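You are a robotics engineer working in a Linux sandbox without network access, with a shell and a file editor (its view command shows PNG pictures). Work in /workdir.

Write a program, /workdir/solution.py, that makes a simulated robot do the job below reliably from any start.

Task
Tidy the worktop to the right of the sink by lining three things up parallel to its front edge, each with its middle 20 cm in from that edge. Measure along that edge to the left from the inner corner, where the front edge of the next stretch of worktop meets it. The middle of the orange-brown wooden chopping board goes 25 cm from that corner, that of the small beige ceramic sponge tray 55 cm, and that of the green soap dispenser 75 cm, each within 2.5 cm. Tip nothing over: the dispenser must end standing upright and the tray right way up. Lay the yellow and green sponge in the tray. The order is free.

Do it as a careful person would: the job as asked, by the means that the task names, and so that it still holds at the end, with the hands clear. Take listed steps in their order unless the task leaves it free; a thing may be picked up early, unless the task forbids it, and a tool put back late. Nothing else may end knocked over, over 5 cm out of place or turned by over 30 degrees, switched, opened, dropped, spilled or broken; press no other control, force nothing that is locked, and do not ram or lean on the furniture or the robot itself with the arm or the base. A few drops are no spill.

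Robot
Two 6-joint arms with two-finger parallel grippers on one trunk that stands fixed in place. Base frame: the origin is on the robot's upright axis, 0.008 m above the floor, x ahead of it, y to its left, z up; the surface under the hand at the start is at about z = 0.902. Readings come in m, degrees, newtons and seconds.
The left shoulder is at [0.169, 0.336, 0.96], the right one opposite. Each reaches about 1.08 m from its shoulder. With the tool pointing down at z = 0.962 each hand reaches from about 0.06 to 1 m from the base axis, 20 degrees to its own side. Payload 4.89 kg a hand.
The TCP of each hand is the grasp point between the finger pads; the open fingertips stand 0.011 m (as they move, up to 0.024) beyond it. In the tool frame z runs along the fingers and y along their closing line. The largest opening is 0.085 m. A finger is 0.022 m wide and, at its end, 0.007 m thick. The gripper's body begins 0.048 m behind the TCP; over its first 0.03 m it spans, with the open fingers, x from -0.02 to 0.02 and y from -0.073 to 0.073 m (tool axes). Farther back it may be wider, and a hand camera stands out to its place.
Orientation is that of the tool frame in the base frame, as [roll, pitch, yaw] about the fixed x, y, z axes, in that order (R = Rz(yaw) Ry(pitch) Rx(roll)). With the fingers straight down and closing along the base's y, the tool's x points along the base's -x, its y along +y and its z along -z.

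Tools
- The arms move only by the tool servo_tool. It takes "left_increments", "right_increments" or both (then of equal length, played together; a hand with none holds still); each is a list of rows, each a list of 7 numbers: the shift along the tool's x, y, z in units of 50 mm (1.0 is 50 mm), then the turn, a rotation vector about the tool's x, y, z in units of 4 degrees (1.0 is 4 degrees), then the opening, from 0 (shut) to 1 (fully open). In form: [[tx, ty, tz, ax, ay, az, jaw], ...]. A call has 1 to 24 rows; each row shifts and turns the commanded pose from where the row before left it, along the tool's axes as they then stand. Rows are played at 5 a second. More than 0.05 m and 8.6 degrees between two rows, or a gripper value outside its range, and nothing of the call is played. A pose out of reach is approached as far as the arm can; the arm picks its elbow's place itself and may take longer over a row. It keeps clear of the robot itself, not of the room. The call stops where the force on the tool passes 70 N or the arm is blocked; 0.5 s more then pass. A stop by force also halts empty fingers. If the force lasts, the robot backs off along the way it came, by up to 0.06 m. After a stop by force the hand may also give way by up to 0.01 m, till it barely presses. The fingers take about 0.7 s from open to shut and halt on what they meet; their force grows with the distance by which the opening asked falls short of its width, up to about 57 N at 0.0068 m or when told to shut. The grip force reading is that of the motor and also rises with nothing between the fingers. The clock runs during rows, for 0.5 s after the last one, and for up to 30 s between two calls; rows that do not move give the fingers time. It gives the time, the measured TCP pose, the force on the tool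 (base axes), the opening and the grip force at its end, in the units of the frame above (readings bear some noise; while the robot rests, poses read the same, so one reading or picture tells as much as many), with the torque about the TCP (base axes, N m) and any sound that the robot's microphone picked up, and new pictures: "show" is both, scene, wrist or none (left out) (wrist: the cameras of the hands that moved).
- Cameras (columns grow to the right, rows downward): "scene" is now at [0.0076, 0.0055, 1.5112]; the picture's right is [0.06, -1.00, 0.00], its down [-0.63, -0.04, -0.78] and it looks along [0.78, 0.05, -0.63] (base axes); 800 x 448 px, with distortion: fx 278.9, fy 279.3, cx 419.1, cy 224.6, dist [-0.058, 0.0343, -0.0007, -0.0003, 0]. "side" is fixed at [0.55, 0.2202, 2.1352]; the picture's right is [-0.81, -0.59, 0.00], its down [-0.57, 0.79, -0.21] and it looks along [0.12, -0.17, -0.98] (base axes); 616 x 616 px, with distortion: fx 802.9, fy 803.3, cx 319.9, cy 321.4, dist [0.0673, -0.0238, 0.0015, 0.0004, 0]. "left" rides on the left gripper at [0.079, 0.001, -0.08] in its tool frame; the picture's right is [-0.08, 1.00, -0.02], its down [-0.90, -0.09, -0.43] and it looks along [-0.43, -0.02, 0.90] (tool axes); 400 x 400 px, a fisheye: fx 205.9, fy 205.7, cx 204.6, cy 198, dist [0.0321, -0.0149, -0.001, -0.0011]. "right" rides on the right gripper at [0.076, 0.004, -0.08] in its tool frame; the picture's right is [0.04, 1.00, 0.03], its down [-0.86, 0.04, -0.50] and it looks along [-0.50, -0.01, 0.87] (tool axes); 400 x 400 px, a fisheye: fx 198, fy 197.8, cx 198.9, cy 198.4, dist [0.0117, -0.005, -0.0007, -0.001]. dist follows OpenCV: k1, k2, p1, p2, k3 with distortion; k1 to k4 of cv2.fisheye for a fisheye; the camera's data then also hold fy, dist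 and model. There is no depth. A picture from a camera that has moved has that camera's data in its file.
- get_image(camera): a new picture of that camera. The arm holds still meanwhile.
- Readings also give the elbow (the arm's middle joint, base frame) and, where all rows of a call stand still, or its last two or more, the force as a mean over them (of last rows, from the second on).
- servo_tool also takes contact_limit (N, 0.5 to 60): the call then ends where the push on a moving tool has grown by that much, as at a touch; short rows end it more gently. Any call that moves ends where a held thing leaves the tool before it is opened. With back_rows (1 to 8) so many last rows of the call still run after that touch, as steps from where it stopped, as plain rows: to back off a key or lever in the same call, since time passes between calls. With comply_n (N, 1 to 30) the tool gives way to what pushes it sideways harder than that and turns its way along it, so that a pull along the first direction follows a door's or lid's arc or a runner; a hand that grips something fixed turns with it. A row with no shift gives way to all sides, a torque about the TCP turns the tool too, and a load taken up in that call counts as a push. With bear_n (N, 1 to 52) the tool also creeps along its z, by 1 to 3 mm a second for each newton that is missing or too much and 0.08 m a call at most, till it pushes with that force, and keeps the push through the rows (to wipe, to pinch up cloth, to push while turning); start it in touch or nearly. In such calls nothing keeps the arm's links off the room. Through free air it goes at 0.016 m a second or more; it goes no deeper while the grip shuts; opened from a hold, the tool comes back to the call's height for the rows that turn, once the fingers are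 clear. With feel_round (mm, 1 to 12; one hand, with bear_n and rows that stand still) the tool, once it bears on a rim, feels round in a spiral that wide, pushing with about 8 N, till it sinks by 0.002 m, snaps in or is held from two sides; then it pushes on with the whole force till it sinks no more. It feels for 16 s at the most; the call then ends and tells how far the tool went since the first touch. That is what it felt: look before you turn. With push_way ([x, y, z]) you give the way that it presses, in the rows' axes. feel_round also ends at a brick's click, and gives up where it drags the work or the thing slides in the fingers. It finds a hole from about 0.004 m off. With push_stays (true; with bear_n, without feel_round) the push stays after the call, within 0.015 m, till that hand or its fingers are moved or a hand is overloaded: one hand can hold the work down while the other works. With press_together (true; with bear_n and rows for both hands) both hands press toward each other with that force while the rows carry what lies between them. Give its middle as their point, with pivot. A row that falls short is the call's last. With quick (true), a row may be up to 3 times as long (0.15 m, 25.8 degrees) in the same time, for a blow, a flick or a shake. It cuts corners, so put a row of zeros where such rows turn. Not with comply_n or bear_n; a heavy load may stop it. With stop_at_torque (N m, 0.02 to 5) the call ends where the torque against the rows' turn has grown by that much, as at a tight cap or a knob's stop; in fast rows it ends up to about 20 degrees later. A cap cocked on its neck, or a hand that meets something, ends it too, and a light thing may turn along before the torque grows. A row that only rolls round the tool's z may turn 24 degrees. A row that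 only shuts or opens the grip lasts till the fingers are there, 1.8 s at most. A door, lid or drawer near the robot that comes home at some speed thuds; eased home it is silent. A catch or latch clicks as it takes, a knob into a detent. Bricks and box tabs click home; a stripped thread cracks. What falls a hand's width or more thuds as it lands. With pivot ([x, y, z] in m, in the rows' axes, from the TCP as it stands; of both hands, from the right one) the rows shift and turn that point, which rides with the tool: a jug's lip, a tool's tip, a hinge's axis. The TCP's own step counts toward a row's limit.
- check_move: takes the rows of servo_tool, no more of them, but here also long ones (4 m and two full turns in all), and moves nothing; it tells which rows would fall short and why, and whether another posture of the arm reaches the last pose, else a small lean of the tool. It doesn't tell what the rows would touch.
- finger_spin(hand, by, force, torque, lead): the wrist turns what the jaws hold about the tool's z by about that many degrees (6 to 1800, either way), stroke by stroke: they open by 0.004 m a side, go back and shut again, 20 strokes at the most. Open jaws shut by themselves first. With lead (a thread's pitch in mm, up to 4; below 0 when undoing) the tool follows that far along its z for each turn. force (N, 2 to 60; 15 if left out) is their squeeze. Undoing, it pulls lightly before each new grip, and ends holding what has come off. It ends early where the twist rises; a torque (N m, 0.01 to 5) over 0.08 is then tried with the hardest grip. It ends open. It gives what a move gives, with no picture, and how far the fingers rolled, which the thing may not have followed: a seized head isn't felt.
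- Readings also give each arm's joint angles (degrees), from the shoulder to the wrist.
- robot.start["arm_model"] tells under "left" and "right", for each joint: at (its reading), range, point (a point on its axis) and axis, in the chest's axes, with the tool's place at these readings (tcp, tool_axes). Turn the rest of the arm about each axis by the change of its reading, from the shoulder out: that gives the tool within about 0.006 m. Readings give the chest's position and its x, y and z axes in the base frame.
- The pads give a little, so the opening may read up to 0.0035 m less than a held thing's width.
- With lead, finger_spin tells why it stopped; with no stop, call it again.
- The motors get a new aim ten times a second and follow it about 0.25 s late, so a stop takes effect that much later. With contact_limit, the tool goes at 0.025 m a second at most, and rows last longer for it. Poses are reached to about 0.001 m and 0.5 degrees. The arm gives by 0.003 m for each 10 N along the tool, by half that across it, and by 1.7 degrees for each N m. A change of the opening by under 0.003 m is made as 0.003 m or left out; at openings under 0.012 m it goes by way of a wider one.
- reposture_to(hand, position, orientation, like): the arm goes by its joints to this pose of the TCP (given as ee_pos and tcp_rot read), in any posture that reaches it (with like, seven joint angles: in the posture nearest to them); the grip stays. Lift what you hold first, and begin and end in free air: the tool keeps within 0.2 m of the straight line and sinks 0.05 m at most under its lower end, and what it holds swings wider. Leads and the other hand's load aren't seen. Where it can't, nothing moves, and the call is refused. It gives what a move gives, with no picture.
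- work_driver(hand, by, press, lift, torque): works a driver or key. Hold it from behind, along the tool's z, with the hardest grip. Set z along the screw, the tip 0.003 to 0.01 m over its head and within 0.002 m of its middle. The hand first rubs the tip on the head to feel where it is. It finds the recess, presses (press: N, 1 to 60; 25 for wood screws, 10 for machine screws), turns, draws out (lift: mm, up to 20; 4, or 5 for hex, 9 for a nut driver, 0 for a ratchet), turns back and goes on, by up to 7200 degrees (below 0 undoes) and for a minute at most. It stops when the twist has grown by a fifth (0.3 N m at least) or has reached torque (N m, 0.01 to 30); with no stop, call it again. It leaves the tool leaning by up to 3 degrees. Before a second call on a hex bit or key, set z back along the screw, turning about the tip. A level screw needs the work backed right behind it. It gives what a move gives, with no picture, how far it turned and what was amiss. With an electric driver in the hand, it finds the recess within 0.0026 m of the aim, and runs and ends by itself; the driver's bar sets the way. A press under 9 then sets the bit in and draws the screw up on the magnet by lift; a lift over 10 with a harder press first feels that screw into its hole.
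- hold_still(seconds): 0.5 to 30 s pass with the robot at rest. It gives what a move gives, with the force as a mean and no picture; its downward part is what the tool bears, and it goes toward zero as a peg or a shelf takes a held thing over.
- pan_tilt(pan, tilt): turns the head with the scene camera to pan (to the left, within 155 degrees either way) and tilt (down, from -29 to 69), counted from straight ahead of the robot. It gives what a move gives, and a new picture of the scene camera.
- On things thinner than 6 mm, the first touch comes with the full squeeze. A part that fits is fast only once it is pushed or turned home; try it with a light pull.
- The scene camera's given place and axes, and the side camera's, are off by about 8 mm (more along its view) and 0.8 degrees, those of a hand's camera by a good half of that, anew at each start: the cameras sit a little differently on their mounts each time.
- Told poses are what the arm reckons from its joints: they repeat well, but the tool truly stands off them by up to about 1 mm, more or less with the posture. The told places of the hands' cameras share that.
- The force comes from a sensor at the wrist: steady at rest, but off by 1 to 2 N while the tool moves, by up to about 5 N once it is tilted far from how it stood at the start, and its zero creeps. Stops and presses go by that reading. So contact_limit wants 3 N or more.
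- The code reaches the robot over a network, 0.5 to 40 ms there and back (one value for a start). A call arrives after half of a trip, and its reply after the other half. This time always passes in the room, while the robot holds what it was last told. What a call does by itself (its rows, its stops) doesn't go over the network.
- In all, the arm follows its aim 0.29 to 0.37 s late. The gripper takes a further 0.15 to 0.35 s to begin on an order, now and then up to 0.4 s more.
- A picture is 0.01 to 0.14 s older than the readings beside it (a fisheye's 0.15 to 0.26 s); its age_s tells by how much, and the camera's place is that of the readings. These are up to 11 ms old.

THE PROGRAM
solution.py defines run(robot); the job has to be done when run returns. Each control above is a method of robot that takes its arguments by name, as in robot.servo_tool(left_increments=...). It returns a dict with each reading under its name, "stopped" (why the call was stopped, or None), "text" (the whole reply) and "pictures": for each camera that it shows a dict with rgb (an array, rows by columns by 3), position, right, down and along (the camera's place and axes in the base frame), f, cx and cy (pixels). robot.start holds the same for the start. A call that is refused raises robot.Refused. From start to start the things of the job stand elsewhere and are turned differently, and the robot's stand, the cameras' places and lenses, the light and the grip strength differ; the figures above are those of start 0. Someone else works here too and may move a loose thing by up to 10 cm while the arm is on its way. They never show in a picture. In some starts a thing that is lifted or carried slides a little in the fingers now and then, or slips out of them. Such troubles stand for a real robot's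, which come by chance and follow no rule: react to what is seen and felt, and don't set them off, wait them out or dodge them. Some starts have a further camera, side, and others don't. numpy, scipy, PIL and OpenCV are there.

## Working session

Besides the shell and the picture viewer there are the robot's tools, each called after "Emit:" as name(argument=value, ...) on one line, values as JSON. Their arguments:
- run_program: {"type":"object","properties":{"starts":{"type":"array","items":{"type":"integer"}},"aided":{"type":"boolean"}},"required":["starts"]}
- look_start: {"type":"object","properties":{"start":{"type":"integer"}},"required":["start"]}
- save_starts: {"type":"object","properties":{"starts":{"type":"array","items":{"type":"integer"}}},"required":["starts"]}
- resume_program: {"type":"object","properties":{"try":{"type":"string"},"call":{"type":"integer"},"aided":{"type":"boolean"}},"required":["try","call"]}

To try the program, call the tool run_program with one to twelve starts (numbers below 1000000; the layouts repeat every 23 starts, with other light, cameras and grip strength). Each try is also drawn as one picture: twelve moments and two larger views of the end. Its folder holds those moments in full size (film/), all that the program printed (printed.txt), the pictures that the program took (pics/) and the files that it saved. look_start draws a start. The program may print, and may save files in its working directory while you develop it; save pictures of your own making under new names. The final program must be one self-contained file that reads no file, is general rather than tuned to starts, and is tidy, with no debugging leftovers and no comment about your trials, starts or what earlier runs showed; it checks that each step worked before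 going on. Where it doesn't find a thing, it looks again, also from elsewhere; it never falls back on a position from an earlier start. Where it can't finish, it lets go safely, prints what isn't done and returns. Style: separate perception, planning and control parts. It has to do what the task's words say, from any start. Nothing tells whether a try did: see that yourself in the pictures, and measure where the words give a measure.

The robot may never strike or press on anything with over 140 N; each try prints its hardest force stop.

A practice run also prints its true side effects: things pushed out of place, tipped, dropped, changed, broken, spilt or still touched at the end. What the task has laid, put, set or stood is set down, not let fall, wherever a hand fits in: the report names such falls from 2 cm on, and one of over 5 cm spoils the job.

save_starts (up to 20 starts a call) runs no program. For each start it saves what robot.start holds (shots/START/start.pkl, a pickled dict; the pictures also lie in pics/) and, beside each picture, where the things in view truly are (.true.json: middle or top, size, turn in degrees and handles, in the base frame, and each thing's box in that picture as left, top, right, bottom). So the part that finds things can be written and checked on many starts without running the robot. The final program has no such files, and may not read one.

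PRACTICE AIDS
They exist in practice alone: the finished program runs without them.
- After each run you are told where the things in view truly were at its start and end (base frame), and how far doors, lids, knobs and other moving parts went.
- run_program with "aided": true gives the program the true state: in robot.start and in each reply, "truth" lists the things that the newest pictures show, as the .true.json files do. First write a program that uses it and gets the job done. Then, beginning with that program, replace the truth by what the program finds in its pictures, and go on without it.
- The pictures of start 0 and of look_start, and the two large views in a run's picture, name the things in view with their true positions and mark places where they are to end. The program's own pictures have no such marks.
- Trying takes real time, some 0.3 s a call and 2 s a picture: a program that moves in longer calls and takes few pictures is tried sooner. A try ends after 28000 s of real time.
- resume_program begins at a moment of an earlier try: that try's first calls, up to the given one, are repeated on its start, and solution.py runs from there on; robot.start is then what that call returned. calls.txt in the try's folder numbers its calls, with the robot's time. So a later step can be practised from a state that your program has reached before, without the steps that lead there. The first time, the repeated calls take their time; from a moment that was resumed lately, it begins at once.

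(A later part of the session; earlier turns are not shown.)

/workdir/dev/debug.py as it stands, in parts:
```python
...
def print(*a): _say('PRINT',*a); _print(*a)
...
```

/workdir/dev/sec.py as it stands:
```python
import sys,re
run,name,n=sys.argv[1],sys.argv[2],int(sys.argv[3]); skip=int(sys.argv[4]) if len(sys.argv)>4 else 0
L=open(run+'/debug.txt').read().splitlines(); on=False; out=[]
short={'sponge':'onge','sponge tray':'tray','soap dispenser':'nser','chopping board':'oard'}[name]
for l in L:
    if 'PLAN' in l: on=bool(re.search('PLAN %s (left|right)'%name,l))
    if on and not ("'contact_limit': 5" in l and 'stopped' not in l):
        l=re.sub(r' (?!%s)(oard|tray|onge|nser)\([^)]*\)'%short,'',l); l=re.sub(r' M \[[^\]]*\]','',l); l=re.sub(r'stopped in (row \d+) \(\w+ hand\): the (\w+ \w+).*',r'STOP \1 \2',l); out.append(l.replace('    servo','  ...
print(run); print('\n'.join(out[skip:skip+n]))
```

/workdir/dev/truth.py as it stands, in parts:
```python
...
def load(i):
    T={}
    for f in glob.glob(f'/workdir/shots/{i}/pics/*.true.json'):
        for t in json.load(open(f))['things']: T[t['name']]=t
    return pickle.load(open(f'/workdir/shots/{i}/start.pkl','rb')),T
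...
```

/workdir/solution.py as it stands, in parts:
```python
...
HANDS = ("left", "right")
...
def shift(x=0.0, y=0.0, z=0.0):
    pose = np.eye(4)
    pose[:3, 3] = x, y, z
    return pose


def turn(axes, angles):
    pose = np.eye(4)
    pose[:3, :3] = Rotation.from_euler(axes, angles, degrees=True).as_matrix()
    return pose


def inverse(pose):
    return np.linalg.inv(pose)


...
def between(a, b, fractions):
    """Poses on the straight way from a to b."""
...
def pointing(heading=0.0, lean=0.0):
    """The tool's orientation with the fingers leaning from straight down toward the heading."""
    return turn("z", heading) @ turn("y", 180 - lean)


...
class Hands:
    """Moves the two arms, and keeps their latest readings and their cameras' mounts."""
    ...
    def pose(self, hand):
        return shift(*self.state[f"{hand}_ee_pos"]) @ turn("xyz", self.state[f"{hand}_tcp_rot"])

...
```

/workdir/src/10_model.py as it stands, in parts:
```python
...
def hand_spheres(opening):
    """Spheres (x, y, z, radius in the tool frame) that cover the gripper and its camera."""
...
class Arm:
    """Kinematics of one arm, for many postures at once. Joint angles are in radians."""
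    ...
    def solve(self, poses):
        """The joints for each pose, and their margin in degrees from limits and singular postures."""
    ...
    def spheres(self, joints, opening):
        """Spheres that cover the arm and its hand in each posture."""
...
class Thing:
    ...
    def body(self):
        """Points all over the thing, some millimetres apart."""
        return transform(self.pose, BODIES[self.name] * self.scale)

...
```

Emit:
run_program(starts=[24,27,28,29,31,33,36,37,38,39,43,44], aided=true)

```text
start 24: the program ran to its end; ended at 247 s after 162 calls; force stops 0; side effects: none; picture: runs/011_start24/film.png
truly, at the start (base frame, m): soap dispenser middle [0.804, 0.283, 1.001], turned -65.0 degrees; sink worktop top [0.541, -0.074, 0.918], turned -85.0 degrees; wooden chopping board middle [0.588, -0.151, 0.926], turned -65.0 degrees; sponge tray middle [0.765, 0.144, 0.93], turned -81.0 degrees; sponge middle [0.896, 0.014, 0.931]; soap dispenser pump middle [0.8, 0.292, 1.106], slid to -0.0 (shut 0.0, open 0.013); whisk middle [0.82, -0.151, 0.931], turned -61.0 degrees
truly, at the end (base frame, m): soap dispenser middle [0.568, 0.135, 1.001], turned -67.0 degrees; sink worktop top [0.541, -0.074, 0.918], turned -85.0 degrees; wooden chopping board middle [0.615, -0.36, 0.926], turned -85.0 degrees; sponge tray middle [0.592, -0.063, 0.93], turned -85.0 degrees; sponge middle [0.592, -0.062, 0.935]; mixer tap spout middle [0.809, 0.746, 1.179], turned to 42.0 degrees (shut 0.0, open 60.0); soap dispenser pump middle [0.565, 0.144, 1.106], slid to -0.0 (shut 0.0, open 0.013)
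truly, parts that move: soap dispenser pump slides from 0 (shut) to 13 (open) mm: -0 at the start, -0 to -0 on the way, -0 at the end; mixer tap spout turns from 0 (shut) to 60 (open) degrees: 42 at the start, 42 to 42 on the way, 42 at the end; worktop socket left switch turns from -10 (shut) to 10 (open) degrees: 10 at the start, 10 to 10 on the way, 10 at the end; worktop socket right switch turns from -10 (shut) to 10 (open) degrees: 10 at the start, 10 to 10 on the way, 10 at the end
Everything is in its place.

start 27: the program ran to its end; ended at 255 s after 163 calls; force stops 0; side effects: none; picture: runs/011_start27/film.png
truly, at the start (base frame, m): soap dispenser middle [0.884, 0.254, 0.99], turned 72.0 degrees; sink worktop top [0.473, -0.048, 0.907], turned -88.0 degrees; wooden chopping board middle [0.496, -0.094, 0.915], turned -68.0 degrees; sponge tray middle [0.628, 0.192, 0.92], turned -84.0 degrees; sponge middle [0.9, -0.113, 0.92]; soap dispenser pump middle [0.881, 0.245, 1.095], slid to -0.0 (shut 0.0, open 0.013); whisk middle [0.736, -0.13, 0.921], turned -94.0 degrees
truly, at the end (base frame, m): soap dispenser middle [0.51, 0.16, 0.99], turned 72.0 degrees; sink worktop top [0.473, -0.048, 0.907], turned -88.0 degrees; wooden chopping board middle [0.537, -0.336, 0.915], turned -87.0 degrees; sponge tray middle [0.527, -0.038, 0.92], turned -88.0 degrees; sponge middle [0.527, -0.039, 0.924]; mixer tap spout middle [0.774, 0.761, 1.168], turned to 42.0 degrees (shut 0.0, open 60.0); soap dispenser pump middle [0.507, 0.151, 1.095], slid to -0.0 (shut 0.0, open 0.013)
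truly, parts that move: soap dispenser pump slides from 0 (shut) to 13 (open) mm: -0 at the start, -0 to -0 on the way, -0 at the end; mixer tap spout turns from 0 (shut) to 60 (open) degrees: 42 at the start, 42 to 42 on the way, 42 at the end; worktop socket left switch turns from -10 (shut) to 10 (open) degrees: 10 at the start, 10 to 10 on the way, 10 at the end; worktop socket right switch turns from -10 (shut) to 10 (open) degrees: 10 at the start, 10 to 10 on the way, 10 at the end
Everything is in its place.

start 28: the program ran to its end; ended at 258 s after 181 calls; force stops 0; side effects: none; picture: runs/011_start28/film.png
truly, at the start (base frame, m): soap dispenser middle [0.869, 0.211, 0.996], turned -5.0 degrees; sink worktop top [0.467, -0.057, 0.912], turned -93.0 degrees; wooden chopping board middle [0.494, -0.28, 0.921], turned -73.0 degrees; sponge tray middle [0.687, 0.178, 0.925], turned -89.0 degrees; sponge middle [0.861, -0.075, 0.925]; whisk middle [0.75, -0.105, 0.927], turned -43.0 degrees; soap dispenser pump middle [0.859, 0.211, 1.1], slid to -0.0 (shut 0.0, open 0.013)
truly, at the end (base frame, m): soap dispenser middle [0.529, 0.148, 0.996], turned -3.0 degrees; sink worktop top [0.467, -0.057, 0.912], turned -93.0 degrees; wooden chopping board middle [0.505, -0.35, 0.921], turned -89.0 degrees; sponge tray middle [0.521, -0.047, 0.925], turned -93.0 degrees; sponge middle [0.521, -0.046, 0.929]; soap dispenser pump middle [0.519, 0.149, 1.1], slid to -0.0 (shut 0.0, open 0.013); whisk middle [0.75, -0.105, 0.927], turned -43.0 degrees
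truly, parts that move: soap dispenser pump slides from 0 (shut) to 13 (open) mm: -0 at the start, -0 to -0 on the way, -0 at the end; mixer tap spout turns from 0 (shut) to 60 (open) degrees: 42 at the start, 42 to 42 on the way, 42 at the end; worktop socket left switch turns from -10 (shut) to 10 (open) degrees: 10 at the start, 10 to 10 on the way, 10 at the end; worktop socket right switch turns from -10 (shut) to 10 (open) degrees: 10 at the start, 10 to 10 on the way, 10 at the end
Stopped: the left hand fell short
Stopped: the left hand fell short
Not done: soap dispenser

start 29: the program ran to its end; ended at 242 s after 163 calls; force stops 0; side effects: none; picture: runs/011_start29/film.png
truly, at the start (base frame, m): soap dispenser middle [0.921, 0.305, 0.997], turned 113.0 degrees; sink worktop top [0.491, -0.027, 0.913], turned -91.0 degrees; wooden chopping board middle [0.464, -0.319, 0.922], turned -71.0 degrees; sponge tray middle [0.683, 0.243, 0.926], turned -87.0 degrees; sponge middle [0.858, 0.207, 0.926]; whisk middle [0.744, -0.047, 0.928], turned -131.0 degrees; soap dispenser pump middle [0.925, 0.296, 1.102], slid to -0.0 (shut 0.0, open 0.013)
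truly, at the end (base frame, m): soap dispenser middle [0.546, 0.181, 0.997], turned 117.0 degrees; sink worktop top [0.491, -0.027, 0.913], turned -91.0 degrees; wooden chopping board middle [0.537, -0.32, 0.922], turned -90.0 degrees; sponge tray middle [0.546, -0.021, 0.926], turned -91.0 degrees; sponge middle [0.546, -0.021, 0.93]; soap dispenser pump middle [0.551, 0.172, 1.102], slid to -0.0 (shut 0.0, open 0.013)
truly, parts that move: soap dispenser pump slides from 0 (shut) to 13 (open) mm: -0 at the start, -0 to -0 on the way, -0 at the end; worktop socket left switch turns from -10 (shut) to 10 (open) degrees: 10 at the start, 10 to 10 on the way, 10 at the end; worktop socket right switch turns from -10 (shut) to 10 (open) degrees: 10 at the start, 10 to 10 on the way, 10 at the end; tap lever turns from 0 (shut) to 40 (open) degrees: 0 at the start, 0 to 0 on the way, 0 at the end
Starting again with the sponge tray: it lies elsewhere now
Everything is in its place.

start 31: the program ran to its end; ended at 448 s after 319 calls; force stops 0; side effects: none; picture: runs/011_start31/film.png
truly, at the start (base frame, m): soap dispenser middle [0.89, 0.079, 0.984], turned -22.0 degrees; sink worktop top [0.456, -0.196, 0.9], turned -95.0 degrees; wooden chopping board middle [0.402, -0.457, 0.909], turned -75.0 degrees; sponge tray middle [0.663, 0.025, 0.913], turned -91.0 degrees; sponge middle [0.871, -0.217, 0.914]; whisk middle [0.661, -0.244, 0.916], turned -138.0 degrees; mixer tap spout middle [0.86, 0.566, 1.162], turned to 42.0 degrees (shut 0.0, open 60.0)
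truly, at the end (base frame, m): soap dispenser middle [0.531, 0.007, 0.984], turned -18.0 degrees; sink worktop top [0.456, -0.196, 0.9], turned -95.0 degrees; wooden chopping board middle [0.403, -0.457, 0.909], turned -75.0 degrees; sponge tray middle [0.509, -0.191, 0.913], turned -95.0 degrees; sponge middle [0.508, -0.192, 0.918]; mixer tap spout middle [0.86, 0.566, 1.162], turned to 42.0 degrees (shut 0.0, open 60.0)
truly, parts that move: mixer tap spout turns from 0 (shut) to 60 (open) degrees: 42 at the start, 42 to 42 on the way, 42 at the end; soap dispenser pump slides from 0 (shut) to 13 (open) mm: -0 at the start, -0 to -0 on the way, -0 at the end; worktop socket left switch turns from -10 (shut) to 10 (open) degrees: 10 at the start, 10 to 10 on the way, 10 at the end; worktop socket right switch turns from -10 (shut) to 10 (open) degrees: 10 at the start, 10 to 10 on the way, 10 at the end
Not done: chopping board

start 33: the program ran to its end; ended at 453 s after 347 calls; force stops 0; side effects: none; picture: runs/011_start33/film.png
truly, at the start (base frame, m): soap dispenser middle [0.744, 0.256, 1.001], turned 179.0 degrees; sink worktop top [0.455, -0.07, 0.918], turned -94.0 degrees; wooden chopping board middle [0.487, -0.266, 0.926], turned -74.0 degrees; sponge tray middle [0.66, 0.124, 0.931], turned -90.0 degrees; sponge middle [0.83, -0.266, 0.931]; whisk middle [0.675, -0.162, 0.932], turned -93.0 degrees; soap dispenser pump middle [0.754, 0.256, 1.106], slid to -0.0 (shut 0.0, open 0.013)
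truly, at the end (base frame, m): soap dispenser middle [0.526, 0.137, 1.001], turned 178.0 degrees; sink worktop top [0.455, -0.07, 0.918], turned -94.0 degrees; wooden chopping board middle [0.489, -0.364, 0.926], turned -88.0 degrees; sponge tray middle [0.507, -0.065, 0.931], turned -94.0 degrees; sponge middle [0.507, -0.065, 0.935]; mixer tap spout middle [0.84, 0.703, 1.18], turned to 42.0 degrees (shut 0.0, open 60.0); soap dispenser pump middle [0.536, 0.137, 1.106], slid to -0.0 (shut 0.0, open 0.013)
truly, parts that move: soap dispenser pump slides from 0 (shut) to 13 (open) mm: -0 at the start, -0 to -0 on the way, -0 at the end; mixer tap spout turns from 0 (shut) to 60 (open) degrees: 42 at the start, 42 to 42 on the way, 42 at the end; worktop socket left switch turns from -10 (shut) to 10 (open) degrees: 10 at the start, 10 to 10 on the way, 10 at the end; worktop socket right switch turns from -10 (shut) to 10 (open) degrees: 10 at the start, 10 to 10 on the way, 10 at the end
Not done: chopping board

start 36: the program ran to its end; ended at 246 s after 162 calls; force stops 0; side effects: none; picture: runs/011_start36/film.png
truly, at the start (base frame, m): soap dispenser middle [0.913, 0.24, 0.986], turned -69.0 degrees; sink worktop top [0.484, -0.014, 0.903], turned -86.0 degrees; wooden chopping board middle [0.571, -0.189, 0.911], turned -66.0 degrees; sponge tray middle [0.728, 0.205, 0.916], turned -82.0 degrees; sponge middle [0.852, 0.019, 0.916]; soap dispenser pump middle [0.91, 0.249, 1.091], slid to -0.0 (shut 0.0, open 0.013); whisk middle [0.745, -0.03, 0.918], turned -97.0 degrees
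truly, at the end (base frame, m): soap dispenser middle [0.517, 0.193, 0.987], turned -72.0 degrees; sink worktop top [0.484, -0.014, 0.903], turned -86.0 degrees; wooden chopping board middle [0.555, -0.303, 0.911], turned -86.0 degrees; sponge tray middle [0.536, -0.003, 0.916], turned -86.0 degrees; sponge middle [0.536, -0.001, 0.92]; soap dispenser pump middle [0.514, 0.203, 1.091], slid to -0.0 (shut 0.0, open 0.013); mixer tap spout middle [0.761, 0.803, 1.165], turned to 42.0 degrees (shut 0.0, open 60.0)
truly, parts that move: soap dispenser pump slides from 0 (shut) to 13 (open) mm: -0 at the start, -0 to -0 on the way, -0 at the end; mixer tap spout turns from 0 (shut) to 60 (open) degrees: 42 at the start, 42 to 42 on the way, 42 at the end; worktop socket left switch turns from -10 (shut) to 10 (open) degrees: 10 at the start, 10 to 10 on the way, 10 at the end; worktop socket right switch turns from -10 (shut) to 10 (open) degrees: 10 at the start, 10 to 10 on the way, 10 at the end
Everything is in its place.

start 37: the program ran to its end; ended at 247 s after 169 calls; force stops 0; side effects: none; picture: runs/011_start37/film.png
truly, at the start (base frame, m): soap dispenser middle [0.921, 0.185, 0.989], turned 154.0 degrees; sink worktop top [0.524, -0.133, 0.906], turned -93.0 degrees; wooden chopping board middle [0.494, -0.211, 0.914], turned -73.0 degrees; sponge tray middle [0.707, 0.118, 0.919], turned -89.0 degrees; sponge middle [0.816, 0.046, 0.919]; whisk middle [0.731, -0.241, 0.92], turned -39.0 degrees
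truly, at the end (base frame, m): soap dispenser middle [0.582, 0.077, 0.99], turned 158.0 degrees; sink worktop top [0.524, -0.133, 0.906], turned -93.0 degrees; wooden chopping board middle [0.564, -0.427, 0.914], turned -92.0 degrees; sponge tray middle [0.575, -0.125, 0.919], turned -91.0 degrees; sponge middle [0.575, -0.126, 0.923]
truly, parts that move: worktop socket left switch turns from -10 (shut) to 10 (open) degrees: 10 at the start, 10 to 10 on the way, 10 at the end; worktop socket right switch turns from -10 (shut) to 10 (open) degrees: 10 at the start, 10 to 10 on the way, 10 at the end; soap dispenser pump slides from 0 (shut) to 13 (open) mm: -0 at the start, -0 to -0 on the way, -0 at the end
Starting again with the chopping board: it lies elsewhere now
Everything is in its place.

start 38: the program ran to its end; ended at 236 s after 159 calls; force stops 0; side effects: none; picture: runs/011_start38/film.png
truly, at the start (base frame, m): soap dispenser middle [0.823, 0.33, 0.999], turned -105.0 degrees; sink worktop top [0.493, -0.026, 0.915], turned -91.0 degrees; wooden chopping board middle [0.469, -0.11, 0.924], turned -71.0 degrees; sponge tray middle [0.691, 0.276, 0.928], turned -87.0 degrees; sponge middle [0.82, 0.182, 0.928]; soap dispenser pump middle [0.825, 0.34, 1.103], slid to -0.0 (shut 0.0, open 0.013)
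truly, at the end (base frame, m): soap dispenser middle [0.541, 0.18, 0.999], turned -102.0 degrees; sink worktop top [0.493, -0.026, 0.915], turned -91.0 degrees; wooden chopping board middle [0.541, -0.318, 0.924], turned -90.0 degrees; sponge tray middle [0.544, -0.019, 0.928], turned -91.0 degrees; sponge middle [0.544, -0.017, 0.932]; soap dispenser pump middle [0.543, 0.189, 1.103], slid to -0.0 (shut 0.0, open 0.013)
truly, parts that move: soap dispenser pump slides from 0 (shut) to 13 (open) mm: -0 at the start, -0 to -0 on the way, -0 at the end; worktop socket left switch turns from -10 (shut) to 10 (open) degrees: 10 at the start, 10 to 10 on the way, 10 at the end; worktop socket right switch turns from -10 (shut) to 10 (open) degrees: 10 at the start, 10 to 10 on the way, 10 at the end; tap lever turns from 0 (shut) to 40 (open) degrees: 0 at the start, 0 to 0 on the way, 0 at the end
Everything is in its place.

start 39: the program ran to its end; ended at 248 s after 158 calls; force stops 0; side effects: none; picture: runs/011_start39/film.png
truly, at the start (base frame, m): soap dispenser middle [0.901, 0.353, 0.999], turned 116.0 degrees; sink worktop top [0.505, -0.035, 0.916], turned -84.0 degrees; wooden chopping board middle [0.517, -0.244, 0.924], turned -64.0 degrees; sponge tray middle [0.808, 0.195, 0.928], turned -80.0 degrees; sponge middle [0.915, 0.044, 0.929]; whisk middle [0.81, -0.045, 0.93], turned -70.0 degrees; soap dispenser pump middle [0.905, 0.345, 1.104], slid to -0.0 (shut 0.0, open 0.013); worktop socket left switch middle [1.016, -0.335, 1.143], turned to 10.0 degrees (shut -10.0, open 10.0); worktop socket right switch middle [1.019, -0.357, 1.143], turned to 10.0 degrees (shut -10.0, open 10.0)
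truly, at the end (base frame, m): soap dispenser middle [0.531, 0.176, 0.999], turned 115.0 degrees; sink worktop top [0.505, -0.035, 0.916], turned -84.0 degrees; wooden chopping board middle [0.587, -0.32, 0.924], turned -83.0 degrees; sponge tray middle [0.555, -0.019, 0.928], turned -84.0 degrees; sponge middle [0.554, -0.018, 0.933]; mixer tap spout middle [0.753, 0.791, 1.177], turned to 42.0 degrees (shut 0.0, open 60.0); soap dispenser pump middle [0.536, 0.168, 1.104], slid to -0.0 (shut 0.0, open 0.013)
truly, parts that move: soap dispenser pump slides from 0 (shut) to 13 (open) mm: -0 at the start, -0 to -0 on the way, -0 at the end; worktop socket left switch turns from -10 (shut) to 10 (open) degrees: 10 at the start, 10 to 10 on the way, 10 at the end; worktop socket right switch turns from -10 (shut) to 10 (open) degrees: 10 at the start, 10 to 10 on the way, 10 at the end; mixer tap spout turns from 0 (shut) to 60 (open) degrees: 42 at the start, 42 to 42 on the way, 42 at the end; tap lever turns from 0 (shut) to 40 (open) degrees: 0 at the start, 0 to 0 on the way, 0 at the end
Everything is in its place.

start 43: the program ran to its end; ended at 253 s after 173 calls; force stops 0; side effects: none; picture: runs/011_start43/film.png
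truly, at the start (base frame, m): soap dispenser middle [0.765, 0.24, 0.998], turned 146.0 degrees; sink worktop top [0.506, -0.075, 0.914], turned -90.0 degrees; wooden chopping board middle [0.583, -0.132, 0.923], turned -70.0 degrees; sponge tray middle [0.657, 0.121, 0.927], turned -86.0 degrees; sponge middle [0.888, 0.148, 0.927]; whisk middle [0.775, -0.135, 0.929], turned -41.0 degrees
truly, at the end (base frame, m): soap dispenser middle [0.558, 0.133, 0.998], turned 148.0 degrees; sink worktop top [0.506, -0.075, 0.914], turned -90.0 degrees; wooden chopping board middle [0.559, -0.365, 0.923], turned -88.0 degrees; sponge tray middle [0.558, -0.066, 0.927], turned -90.0 degrees; sponge middle [0.558, -0.063, 0.931]; mixer tap spout middle [0.836, 0.722, 1.176], turned to 42.0 degrees (shut 0.0, open 60.0)
truly, parts that move: mixer tap spout turns from 0 (shut) to 60 (open) degrees: 42 at the start, 42 to 42 on the way, 42 at the end; soap dispenser pump slides from 0 (shut) to 13 (open) mm: -0 at the start, -0 to -0 on the way, -0 at the end; worktop socket left switch turns from -10 (shut) to 10 (open) degrees: 10 at the start, 10 to 10 on the way, 10 at the end; worktop socket right switch turns from -10 (shut) to 10 (open) degrees: 10 at the start, 10 to 10 on the way, 10 at the end
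Starting again with the chopping board: it lies elsewhere now
Everything is in its place.

start 44: the program ran to its end; ended at 250 s after 162 calls; force stops 0; side effects: none; picture: runs/011_start44/film.png
truly, at the start (base frame, m): soap dispenser middle [0.855, 0.177, 0.984], turned 49.0 degrees; sink worktop top [0.399, -0.102, 0.901], turned -93.0 degrees; wooden chopping board middle [0.347, -0.221, 0.909], turned -73.0 degrees; sponge tray middle [0.714, 0.139, 0.914], turned -89.0 degrees; sponge middle [0.75, -0.267, 0.914]; whisk middle [0.676, -0.097, 0.915], turned -135.0 degrees; worktop socket left switch middle [0.859, -0.476, 1.128], turned to 10.0 degrees (shut -10.0, open 10.0); worktop socket right switch middle [0.858, -0.498, 1.128], turned to 10.0 degrees (shut -10.0, open 10.0); mixer tap spout middle [0.767, 0.677, 1.163], turned to 42.0 degrees (shut 0.0, open 60.0)
truly, at the end (base frame, m): soap dispenser middle [0.459, 0.105, 0.984], turned 82.0 degrees; sink worktop top [0.399, -0.102, 0.901], turned -93.0 degrees; wooden chopping board middle [0.44, -0.396, 0.909], turned -91.0 degrees; sponge tray middle [0.451, -0.097, 0.914], turned -92.0 degrees; sponge middle [0.451, -0.095, 0.918]; mixer tap spout middle [0.767, 0.677, 1.163], turned to 42.0 degrees (shut 0.0, open 60.0); worktop socket right switch middle [0.858, -0.498, 1.128], turned to 10.0 degrees (shut -10.0, open 10.0); worktop socket left switch middle [0.859, -0.476, 1.128], turned to 10.0 degrees (shut -10.0, open 10.0)
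truly, parts that move: worktop socket left switch turns from -10 (shut) to 10 (open) degrees: 10 at the start, 10 to 10 on the way, 10 at the end; worktop socket right switch turns from -10 (shut) to 10 (open) degrees: 10 at the start, 10 to 10 on the way, 10 at the end; mixer tap spout turns from 0 (shut) to 60 (open) degrees: 42 at the start, 42 to 42 on the way, 42 at the end; soap dispenser pump slides from 0 (shut) to 13 (open) mm: -0 at the start, -0 to -0 on the way, -0 at the end
Everything is in its place.
```

```bash
cd /workdir && python dev/sec.py runs/011_start31 "chopping board" 16; python dev/sec.py runs/011_start33 "chopping board" 12 4;  python dev/sec.py runs/011_start28 "chopping board" 12 4; for r in runs/01[01]_*; do echo -n "${r:14} "; grep -m2 "bear_n" $r/debug.txt | tail -1 | python -c "
import sys,re,numpy as np
F=np.array(eval(re.search(r'F (\[.*?\])',sys.stdin.read())[1])); print('mu %.2f'%(np.hypot(*F[:2])/F[2]),end=' | ')"; done; echo; tail -12 runs/011_start28/debug.txt | cut -c1-200; tail -8 runs/011_start28/calls.txt | cut -c1-300
```

```text
runs/011_start31
 42.0 PLAN chopping board right c0.3 g0.0 skew0 hop0 rough0 0.1s
 54.6 #9 r oard(u0.275 v0.118 d3 s0.99 e[-1  0]/-0 t0)
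 59.7 #10 r oard(u0.275 v0.118 d3 s0.98 e[-2  0]/-0 t0)
 62.9 #11 r oard(u0.275 v0.118 d3 s0.98 e[-1  1]/-1 t0)
 62.9 s r 8 {'cl': 4.0} h0.0275 F [0.0, -0.3, 0.4] w 0.0853 0.3 STOP row 8 force on
 66.1 #12 r oard(u0.275 v0.118 d3 s0.98 e[-1  1]/-1 t0)
 66.1 s r 6 {'bear_n': 20.0} h0.0272 F [-4.5, 1.0, 21.5] w 0.0856 2.0 
 68.0 s r 9 {'bear_n': 20.0} h0.0187 F [-6.9, 1.0, 11.9] w 0.088 1.2 
 71.5 #13 r oard(u0.277 v0.117 d3 s1.00 e[-2  2]/-1 t0)
 71.5 s r 8 {'bear_n': 20.0} h0.0090 F [-4.2, 3.0, 8.4] w 0.0868 4.3 
 74.8 #14 r
 74.8 s r 13 {} h0.0332 F [-0.3, -0.2, 0.1] w 0.0853 0.0 STOP row 3 held thing
 79.8 #15 r oard(u0.275 v0.122 d4 s0.98 e[3 0]/-0 t0)
 79.8 PLAN chopping board right c0.3 g0.0 skew0 hop0 rough0 0.1s
 84.5 #16 r oard(u0.275 v0.118 d3 s0.99 e[-1  0]/-0 t0)
 89.5 #17 r oard(u0.275 v0.118 d3 s0.99 e[-1  0]/-1 t0)
runs/011_start33
 65.8 s r 8 {'cl': 4.0} h0.0256 F [0.3, -0.1, 0.9] w 0.0853 0.1 STOP row 8 force on
 69.1 #12 r oard(u0.348 v0.194 d3 s0.98 e[0 1]/-0 t0)
 69.1 s r 6 {'bear_n': 20.0} h0.0254 F [-3.9, -1.0, 20.1] w 0.0856 3.1 
 71.2 s r 13 {'bear_n': 20.0} h0.0246 F [-0.7, 7.8, 19.2] w 0.0867 11.5 
 75.5 #13 r oard(u0.258 v0.206 d3 s0.98 e[0 1]/-0 t0)
 75.5 s r 3 {'bear_n': 20.0} h0.0247 F [-0.4, 2.0, 19.8] w 0.0864 11.0 
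 77.9 #14 r oard(u0.250 v0.203 d3 s0.98 e[0 1]/-0 t0)
 77.9 s r 2 {'bear_n': 20.0} h0.0241 F [1.9, 3.3, 18.3] w 0.0867 10.4 
 80.4 #15 r oard(u0.250 v0.203 d3 s0.98 e[0 1]/-0 t0)
 80.4 s r 12 {} h0.0416 F [-0.1, -0.2, -0.6] w 0.0853 0.1 STOP row 3 held thing
 85.4 #16 r oard(u0.251 v0.203 d3 s0.99 e[0 2]/-0 t0)
 85.4 PLAN chopping board right c0.1 g0.0 skew0 hop0 rough0 0.1s
runs/011_start28
 63.4 s r 8 {'cl': 4.0} h0.0275 F [0.5, 0.2, 0.1] w 0.0853 0.2 STOP row 7 force on
 66.5 #12 r oard(u0.321 v0.187 d3 s0.98 e[0 0]/-1 t0)
 66.5 s r 6 {'bear_n': 20.0} h0.0271 F [-4.7, 1.6, 19.6] w 0.0855 2.7 
 68.5 s r 9 {'bear_n': 20.0} h0.0262 F [-1.8, 7.1, 17.3] w 0.0865 8.6 
 72.0 #13 r oard(u0.257 v0.202 d3 s0.98 e[-1  1]/-1 t0)
 72.0 s r 2 {'bear_n': 20.0} h0.0261 F [2.8, 3.7, 18.4] w 0.0867 9.1 
 74.2 #14 r oard(u0.252 v0.202 d3 s0.98 e[0 1]/-1 t0)
 74.2 s r 1 {'bear_n': 20.0} h0.0262 F [3.3, 4.7, 21.3] w 0.0867 9.8 
 76.2 #15 r oard(u0.252 v0.202 d3 s0.98 e[0 1]/-1 t0)
 76.2 s r 11 {} h0.0416 F [0.0, 0.3, 0.0] w 0.0853 0.0 STOP row 3 held thing
 80.9 #16 r oard(u0.252 v0.202 d3 s0.99 e[0 1]/-0 t0)
 80.9 PLAN chopping board right c0.0 g0.0 skew0 hop0 rough0 0.1s
0 mu 0.31 | 11 mu 0.34 | 12 mu 0.33 | 17 mu 0.47 | 18 mu 0.34 | 19 mu 0.25 | 2 mu 0.20 | 20 mu 0.27 | 22 mu 0.45 | 3 mu 0.39 | 7 mu 0.36 | 9 mu 0.37 | 24 mu 0.25 | 27 mu 0.46 | 28 mu 0.42 | 29 mu 0.29 | 31 mu 0.59 | 33 mu 0.41 | 36 mu 0.38 | 37 mu 0.31 | 38 mu 0.27 | 39 mu 0.36 | 43 mu 0.30 | 44 mu 0.25 | 
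236.4    servo l 1 {} h0.0895 F [1.2, -0.1, 3.7] M [-0.22, 0.28, 0.04] w 0.0553 77.7 
238.3    servo l 1 {} h0.0895 F [1.6, 0.0, 3.7] M [-0.22, 0.3, 0.03] w 0.0553 78.0 
239.1    servo l 4 {} h0.0976 F [1.9, 0.8, -0.6] M [-0.18, 0.3, 0.05] w 0.0553 78.0 
241.6 #48 held true centre [ 2.  0. 83.] tilt 0 foot 0.008
241.6    servo l 24 {} h0.0986 F [2.2, 0.7, 0.3] M [-0.22, 0.41, 0.06] w 0.0553 78.1 
247.3    servo l 9 {} h0.0986 F [2.0, 0.9, 0.5] M [-0.23, 0.43, 0.05] w 0.0553 77.7 
250.7 #49 held true centre [ 1.4  0.4 83. ] tilt 1 foot 0.009
250.7    servo l 5 {'contact_limit': 4.0} h0.0896 F [2.1, 0.8, 2.8] M [-0.24, 0.36, 0.03] w 0.0553 77.8 stopped in row 5 (left hand): the force on the tool changed by as much as was asked; the c
252.5    servo l 1 {} h0.0896 F [1.7, 0.7, 2.9] M [-0.22, 0.4, 0.06] w 0.0853 0.1 
256.9 PRINT Stopped: the left hand fell short
258.0 PRINT Stopped: the left hand fell short
258.0 PRINT Not done: soap dispenser
174 247.3 s servo_tool
175 249.7 s servo_tool
176 250.7 s hold_still
177 250.7 s get_image
178 252.5 s servo_tool
179 253.9 s servo_tool
180 256.9 s servo_tool
181 258.0 s servo_tool
```

```bash
cd /workdir && cat > dev/e7.py <<'E'
def run(robot):
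    s=robot.start; print({k:s[k] for k in ('left_ee_pos','left_tcp_rot','left_joint angles','left_elbow')})
    r=robot.check_move(left_increments=[[0,0,-0.7,0,0,0,1]]*4); print({k:v for k,v in r.items() if k!='pictures'})
    r=robot.servo_tool(left_increments=[[0,0,-0.233,0,0,0,1]]*12); print(r['text'][:900])
    r=robot.check_move(left_increments=[[0,0,0.7,0,0,0,1]]*2); print({k:v for k,v in r.items() if k!='pictures'})
E
cp dev/e7.py solution.py
```

```text
(no output)
```

Emit:
resume_program(try="011_start28", call=179)

```text
start 28: the program ran to its end; ended at 257 s after 3 calls; force stops 0; side effects: none; picture: runs/012_start28/film.png
truly, at the start (base frame, m): soap dispenser middle [0.869, 0.211, 0.996], turned -5.0 degrees; sink worktop top [0.467, -0.057, 0.912], turned -93.0 degrees; wooden chopping board middle [0.494, -0.28, 0.921], turned -73.0 degrees; sponge tray middle [0.687, 0.178, 0.925], turned -89.0 degrees; sponge middle [0.861, -0.075, 0.925]; whisk middle [0.75, -0.105, 0.927], turned -43.0 degrees; soap dispenser pump middle [0.859, 0.211, 1.1], slid to -0.0 (shut 0.0, open 0.013)
truly, at the end (base frame, m): soap dispenser middle [0.529, 0.148, 0.996], turned -3.0 degrees; sink worktop top [0.467, -0.057, 0.912], turned -93.0 degrees; wooden chopping board middle [0.505, -0.35, 0.921], turned -89.0 degrees; sponge tray middle [0.521, -0.047, 0.925], turned -93.0 degrees; sponge middle [0.521, -0.046, 0.929]; soap dispenser pump middle [0.519, 0.149, 1.1], slid to -0.0 (shut 0.0, open 0.013); whisk middle [0.75, -0.105, 0.927], turned -43.0 degrees
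truly, parts that move: soap dispenser pump slides from 0 (shut) to 13 (open) mm: -0 at the start, -0 to -0 on the way, -0 at the end; mixer tap spout turns from 0 (shut) to 60 (open) degrees: 42 at the start, 42 to 42 on the way, 42 at the end; worktop socket left switch turns from -10 (shut) to 10 (open) degrees: 10 at the start, 10 to 10 on the way, 10 at the end; worktop socket right switch turns from -10 (shut) to 10 (open) degrees: 10 at the start, 10 to 10 on the way, 10 at the end
{'left_ee_pos': [0.5238, 0.1452, 1.0021], 'left_tcp_rot': [-179.7, 58.0, -152.1], 'left_joint angles': [35.9, 14.9, 0.0, 124.6, 174.9, 139.4, 47.0], 'left_elbow': [0.1451, 0.3499, 1.3709]}
{'stopped': None, 'text': "left hand would fall short: row 4 (row 4: the arm would meet the robot's body; short by 0.013 m and 0.0 degrees; no clear posture reaches the last pose from here; it does with the tool turned by [-7.0, -4.0, -13.0] degrees about the base axes)", 'left hand would fall short': "row 4 (row 4: the arm would meet the robot's body; short by 0.013 m and 0.0 degrees; no clear posture reaches the last pose from here; it does with the tool turned by [-7.0, -4.0, -13.0] degrees about the base axes)"}
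time_s: 256.9
left_ee_pos: [0.428, 0.0958, 1.0696]
left_tcp_rot: [-179.8, 58.0, -152.1]
left_force: [1.7, 1.1, 2.2]
left_moment: [-0.21, 0.33, 0.01]
left_gripper_width: 0.0853
left_gripper_force: 0.1
left_joint angles: [49.1, 2.9, 0.0, 121.5, 144.4, 145.6, 66.2]
left_elbow: [0.0691, 0.3989, 1.3841]
left hand out of reach, approached as far as the arm can: row 12 (row 12: the arm would meet the robot's body; short by 0.012 m and 0.0 degrees)
right_ee_pos: [0.4213, -0.4209, 1.1929]
right_tcp_rot: [-179.9, -0.1, -179.7]
right_force: [0.3, 0.7, 0.3]
right_moment: [-0.09, 0.06, 0.02]
right_gripper_width: 0.0707
right_gripper_force: 0.1
right_joint angles: [-21.8, -20.5, 0.0, 99.2, 78.7, 90.1, -22.1]
right_elbow: [-0.075, -0.3579, 1.358]
left joints allow a turn about the tool's z of: [10.0, -110.0]
chest position: [0.0002, 0.0, 0.9599]
chest axes: [[1.0, 0.0, 0.0], [0.0, 1.0, 0.0], [0.0, 0.0,
{'stopped': None, 'text': 'every row is in reach', 'every row is in reach': ''}
```

```bash
cd /workdir && cat > dev/e8.py <<'E'
import pickle
def run(robot):
    H=Hands(robot); rng=np.random.default_rng(0); out=[]
    for k in range(260):
        hand=HANDS[k%2]; s=1 if hand=='left' else -1
        hd=rng.uniform(-80,80); tgt=shift(rng.uniform(0.1,0.4),s*rng.uniform(-0.25,0.45),rng.uniform(0.95,1.25))@pointing(hd,rng.choice([0,20,58,58,66]))@turn('z',rng.choice([0,0,0,90,-90]))
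        P=between(H.pose(hand),tgt,np.append(0,np.linspace(0.35,1,24))); st=inverse(P[:-1])@P[1:]
        rows=np.hstack([st[:,:3,3]/.05,Rotation.from_matrix(st[:,:3,:3]).as_rotvec(degrees=True)/4,np.ones((24,1))])
        try: r=robot.check_move(**{hand+'_increments':rows.tolist()})
        except robot.Refused as e: print(e); continue
        out.append((hand,P,r['text']))
    pickle.dump(out,open('checks.pkl','wb'))
E
cat src/*.py dev/e8.py > solution.py
```

```text
(no output)
```

Emit:
run_program(starts=[28], aided=true)

```text
start 28: the program ran to its end; ended at 0 s after 260 calls; force stops 0; side effects: none; picture: runs/013_start28/film.png
truly, at the start (base frame, m): soap dispenser middle [0.869, 0.211, 0.996], turned -5.0 degrees; sink worktop top [0.467, -0.057, 0.912], turned -93.0 degrees; wooden chopping board middle [0.494, -0.28, 0.921], turned -73.0 degrees; sponge tray middle [0.687, 0.178, 0.925], turned -89.0 degrees; sponge middle [0.861, -0.075, 0.925]; whisk middle [0.75, -0.105, 0.927], turned -43.0 degrees; soap dispenser pump middle [0.859, 0.211, 1.1], slid to -0.0 (shut 0.0, open 0.013)
truly, at the end (base frame, m): soap dispenser middle [0.869, 0.211, 0.996], turned -5.0 degrees; sink worktop top [0.467, -0.057, 0.912], turned -93.0 degrees; wooden chopping board middle [0.494, -0.28, 0.921], turned -73.0 degrees; sponge tray middle [0.687, 0.178, 0.925], turned -89.0 degrees; sponge middle [0.861, -0.075, 0.925]; whisk middle [0.75, -0.105, 0.927], turned -43.0 degrees; soap dispenser pump middle [0.859, 0.211, 1.1], slid to -0.0 (shut 0.0, open 0.013)
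truly, parts that move: soap dispenser pump slides from 0 (shut) to 13 (open) mm: -0 at the start, -0 to -0 on the way, -0 at the end
```

View /workdir/runs/012_start28/film.png

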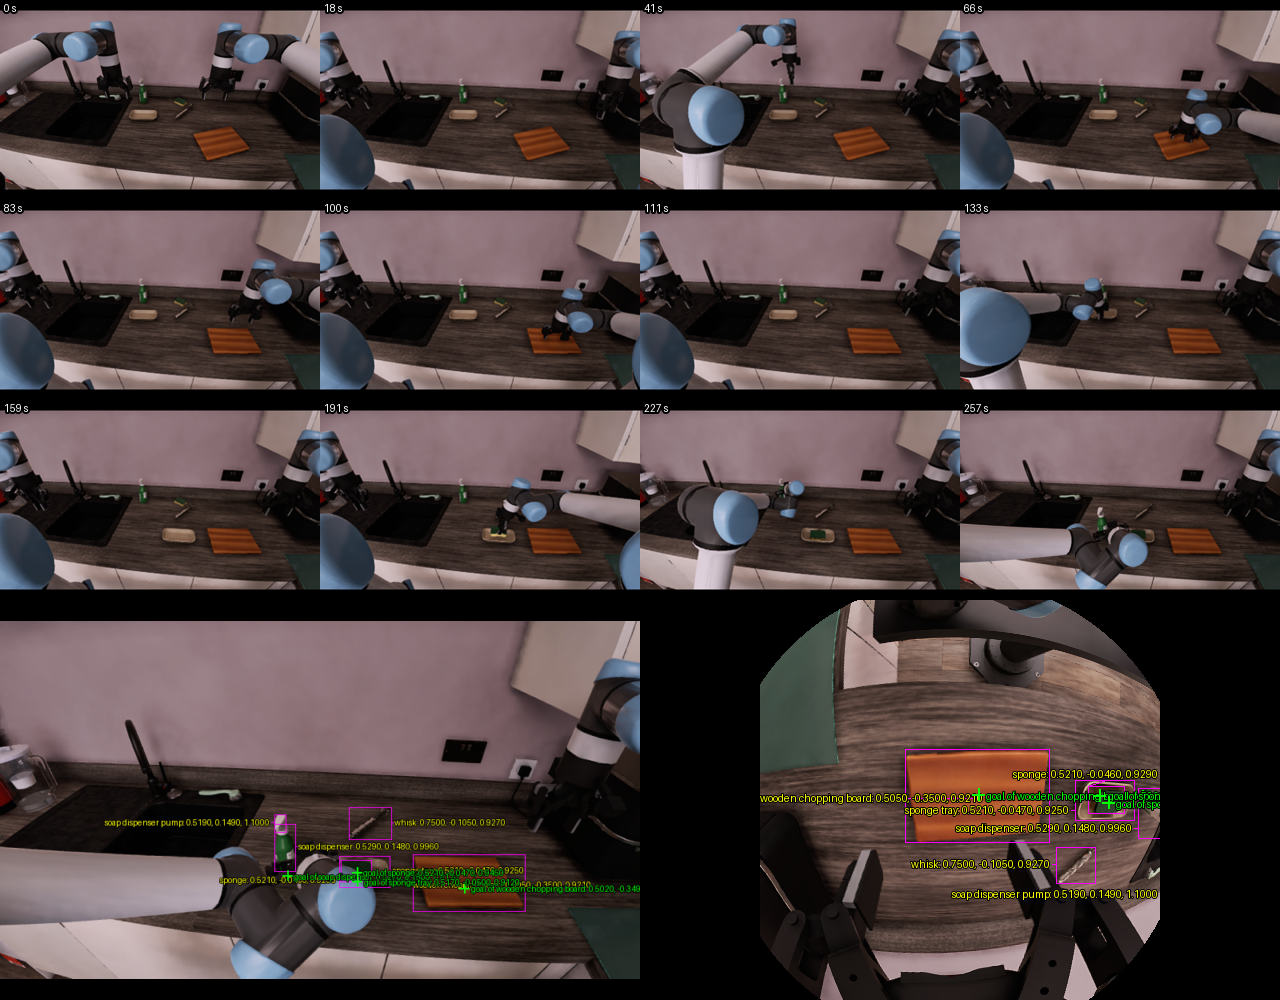

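```bash
cd /workdir && cat > dev/t20.py <<'E'
exec(open('/workdir/dev/lib.py').read())
import re,collections
st=pickle.load(open('shots/28/start.pkl','rb')); arms={h:Arm(st,h) for h in HANDS}
C=pickle.load(open('runs/013_start28/checks.pkl','rb')); why=collections.Counter(); OK=[]; BAD=[]
for hand,P,text in C:
    m=re.search(r'fall short: rows? (\d+)',text); first=int(m[1]) if m else 25
    r=re.search(r'\(row (\d+): ([^;)]*)',text); why[r[2] if r else 'ok']+=1
    j,mg=arms[hand].solve(P); sp=arms[hand].spheres(j,0.085)
    OK+=[sp[i] for i in range(1,first) if np.isfinite(mg[i])]
    if r and 'body' in r[2] and np.isfinite(mg[first]): BAD.append(sp[first])
print(why); print([t[:200] for _,_,t in C if 'short' in t][:3])
OK=np.array(OK); BAD=np.array(BAD); pickle.dump((OK,BAD),open('dev/body.pkl','wb'))
A=OK.reshape(-1,4)
for z in np.arange(0.9,1.62,0.06):
    row=[]
    for y in (0,.06,.12,.18):
        m=(abs(A[:,2]-z)<.03)&(abs(abs(A[:,1])-y)<.03); row.append('%.3f'%(A[m,0]-A[m,3]).min() if m.any() else '  -  ')
    m=abs(A[:,2]-z)<.03
    print('z %.2f least x'%z,*row,'least r %.3f'%(np.hypot(A[m,0],A[m,1])-A[m,3]).min() if m.any() else '')
r=np.hypot(BAD[...,0],BAD[...,1])-BAD[...,3]; i=r.argmin(1)
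print(np.round(np.percentile(r.min(1),(0,10,50,75,90,100)),3))
sp=arms['left'].spheres(np.radians([49.1,2.9,121.5,144.4,145.6,66.2])[None],.085)[0]; print(len(sp)); print(sp[-24:].round(3)[[0,8,9,13,14,18,19,23]])
E
python dev/t20.py
```

```text
Counter({'ok': 162, "the arm would meet the robot's body": 60, "the arm can't take that pose from this posture": 14, 'joint 6 at its end (1 is at the shoulder': 13, 'the arm would meet the other arm': 11})
['left hand would fall short: row 24 (row 24: joint 6 at its end (1 is at the shoulder); short by 0.014 m and 3.0 degrees; another posture of the arm reaches the last pose)', "right hand would fall short: row 15, 16, 17, 18, 19, 20, 21, 22, 23, 24 (row 15: the arm would meet the robot's body; short by 0.008 m and 5.0 degrees; another posture of the arm reaches the last pose", "left hand would fall short: row 24 (row 24: the arm would meet the robot's body; short by 0.006 m and 1.0 degrees; no clear posture reaches the last pose from here)"]
z 0.90 least x 0.153 0.266 0.266   -   least r 0.154
z 0.96 least x 0.086 0.023 0.058 0.055 least r 0.032
z 1.02 least x 0.029 0.019 -0.343 -0.393 least r 0.031
z 1.08 least x 0.028 -0.261 -0.352 -0.380 least r 0.006
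z 1.14 least x -0.052 -0.249 -0.315 -0.368 least r -0.044
z 1.20 least x -0.064 -0.219 -0.273 -0.327 least r -0.039
z 1.26 least x -0.048 -0.119 -0.241 -0.296 least r -0.042
z 1.32 least x -0.056 -0.060 -0.144 -0.231 least r -0.030
z 1.38 least x -0.070 -0.069 -0.067 -0.097 least r -0.038
z 1.44 least x -0.016 -0.074 0.013 0.041 least r -0.008
z 1.50 least x 0.059 0.141 0.114 0.081 least r 0.059
z 1.56 least x   -     -     -     -   
z 1.62 least x   -     -     -     -   
[-0.028  0.002  0.056  0.091  0.196  0.223]
75
[[ 0.069  0.399  1.384  0.052]
 [ 0.281  0.155  1.163  0.052]
 [ 0.307  0.178  1.163  0.046]
 [ 0.185  0.072  1.163  0.046]
 [ 0.163  0.096  1.151  0.046]
 [ 0.246  0.     1.197  0.046]
 [ 0.22  -0.013  1.216  0.046]
 [ 0.254  0.004  1.192  0.046]]
```

```bash
cd /workdir && cat > dev/t21.py <<'E'
exec(open('/workdir/dev/lib.py').read())
OK,BAD=pickle.load(open('dev/body.pkl','rb')); n=len(hand_spheres(.085))
st=pickle.load(open('shots/28/start.pkl','rb')); arm=Arm(st,'left')
BAD=np.concatenate([BAD,arm.spheres(np.radians([49.1,2.9,121.5,144.4,145.6,66.2])[None],.085)])
def gap(S,a,b): A,B=S[:,a],S[:,b]; return (np.linalg.norm(A[:,:,None,:3]-B[:,None,:,:3],axis=-1)-A[:,:,None,3]-B[:,None,:,3]).min((1,2))
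def feats(S):
    hand,upper,fore,w1,w23=slice(0,n),slice(n,n+7),slice(n+7,n+16),slice(n+16,n+18),slice(n+18,None)
    T=S[:,list(range(n))+list(range(n+7,n+31))]
    plat=np.linalg.norm(np.maximum(0,np.dstack([T[...,0]-0.1,T[...,2]-0.8])),axis=2)-T[...,3]
    return np.column_stack([gap(S,hand,slice(n+7,n+18)),gap(S,hand,upper),gap(S,slice(n+16,None),upper),(np.hypot(T[...,0],T[...,1])-T[...,3]).min(1)])
a,b=feats(OK),feats(BAD)
print('ok min',a.min(0),np.percentile(a,0.5,axis=0))
b=b[b[:,3]>0.07]; print((b[np.argsort(b[:,:3].min(1))]*1000).astype(int).tolist())
print(feats(BAD[-1:])); print(arm.points.round(3))
E
python dev/t21.py
```

```text
ok min [-0.0282  0.0025  0.     -0.0442] [-0.0109  0.0383  0.0289 -0.0183]
[[80, 133, -8, 212], [82, 114, -7, 194], [80, 130, -7, 179], [37, -5, 100, 129], [85, -5, 104, 113], [73, 39, -3, 147], [70, 46, -3, 244], [63, 56, -2, 209], [77, 131, -2, 236], [74, 5, 98, 224], [8, 278, 180, 114], [13, 369, 241, 90], [13, 329, 191, 143], [70, 15, 99, 221], [70, 18, 105, 263], [59, 22, 73, 203], [22, 62, 42, 153], [80, 53, 23, 230], [70, 25, 175, 200], [87, 35, 124, 211], [82, 59, 149, 198], [81, 65, 169, 150], [76, 68, 201, 219], [70, 147, 250, 179], [71, 152, 207, 235], [72, 105, 154, 232], [74, 126, 211, 230], [74, 109, 162, 236], [75, 119, 235, 207], [76, 154, 241, 185], [83, 77, 161, 212], [79, 187, 78, 234], [79, 191, 215, 223], [80, 138, 191, 176], [80, 142, 176, 196], [81, 93, 169, 152], [81, 152, 220, 168], [82, 93, 136, 192], [83, 114, 151, 231], [83, 213, 194, 203], [83, 84, 98, 202], [83, 95, 168, 218], [84, 112, 185, 217], [86, 161, 176, 215], [86, 118, 153, 216], [86, 87, 158, 166], [86, 153, 176, 231], [86, 133, 106, 223]]
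[[0.0135 0.3291 0.1913 0.1436]]
[[0.06  0.42  0.96 ]
 [0.046 0.283 0.96 ]
 [0.035 0.416 1.384]
 [0.421 0.375 1.436]
 [0.408 0.249 1.436]
 [0.507 0.239 1.336]]
```

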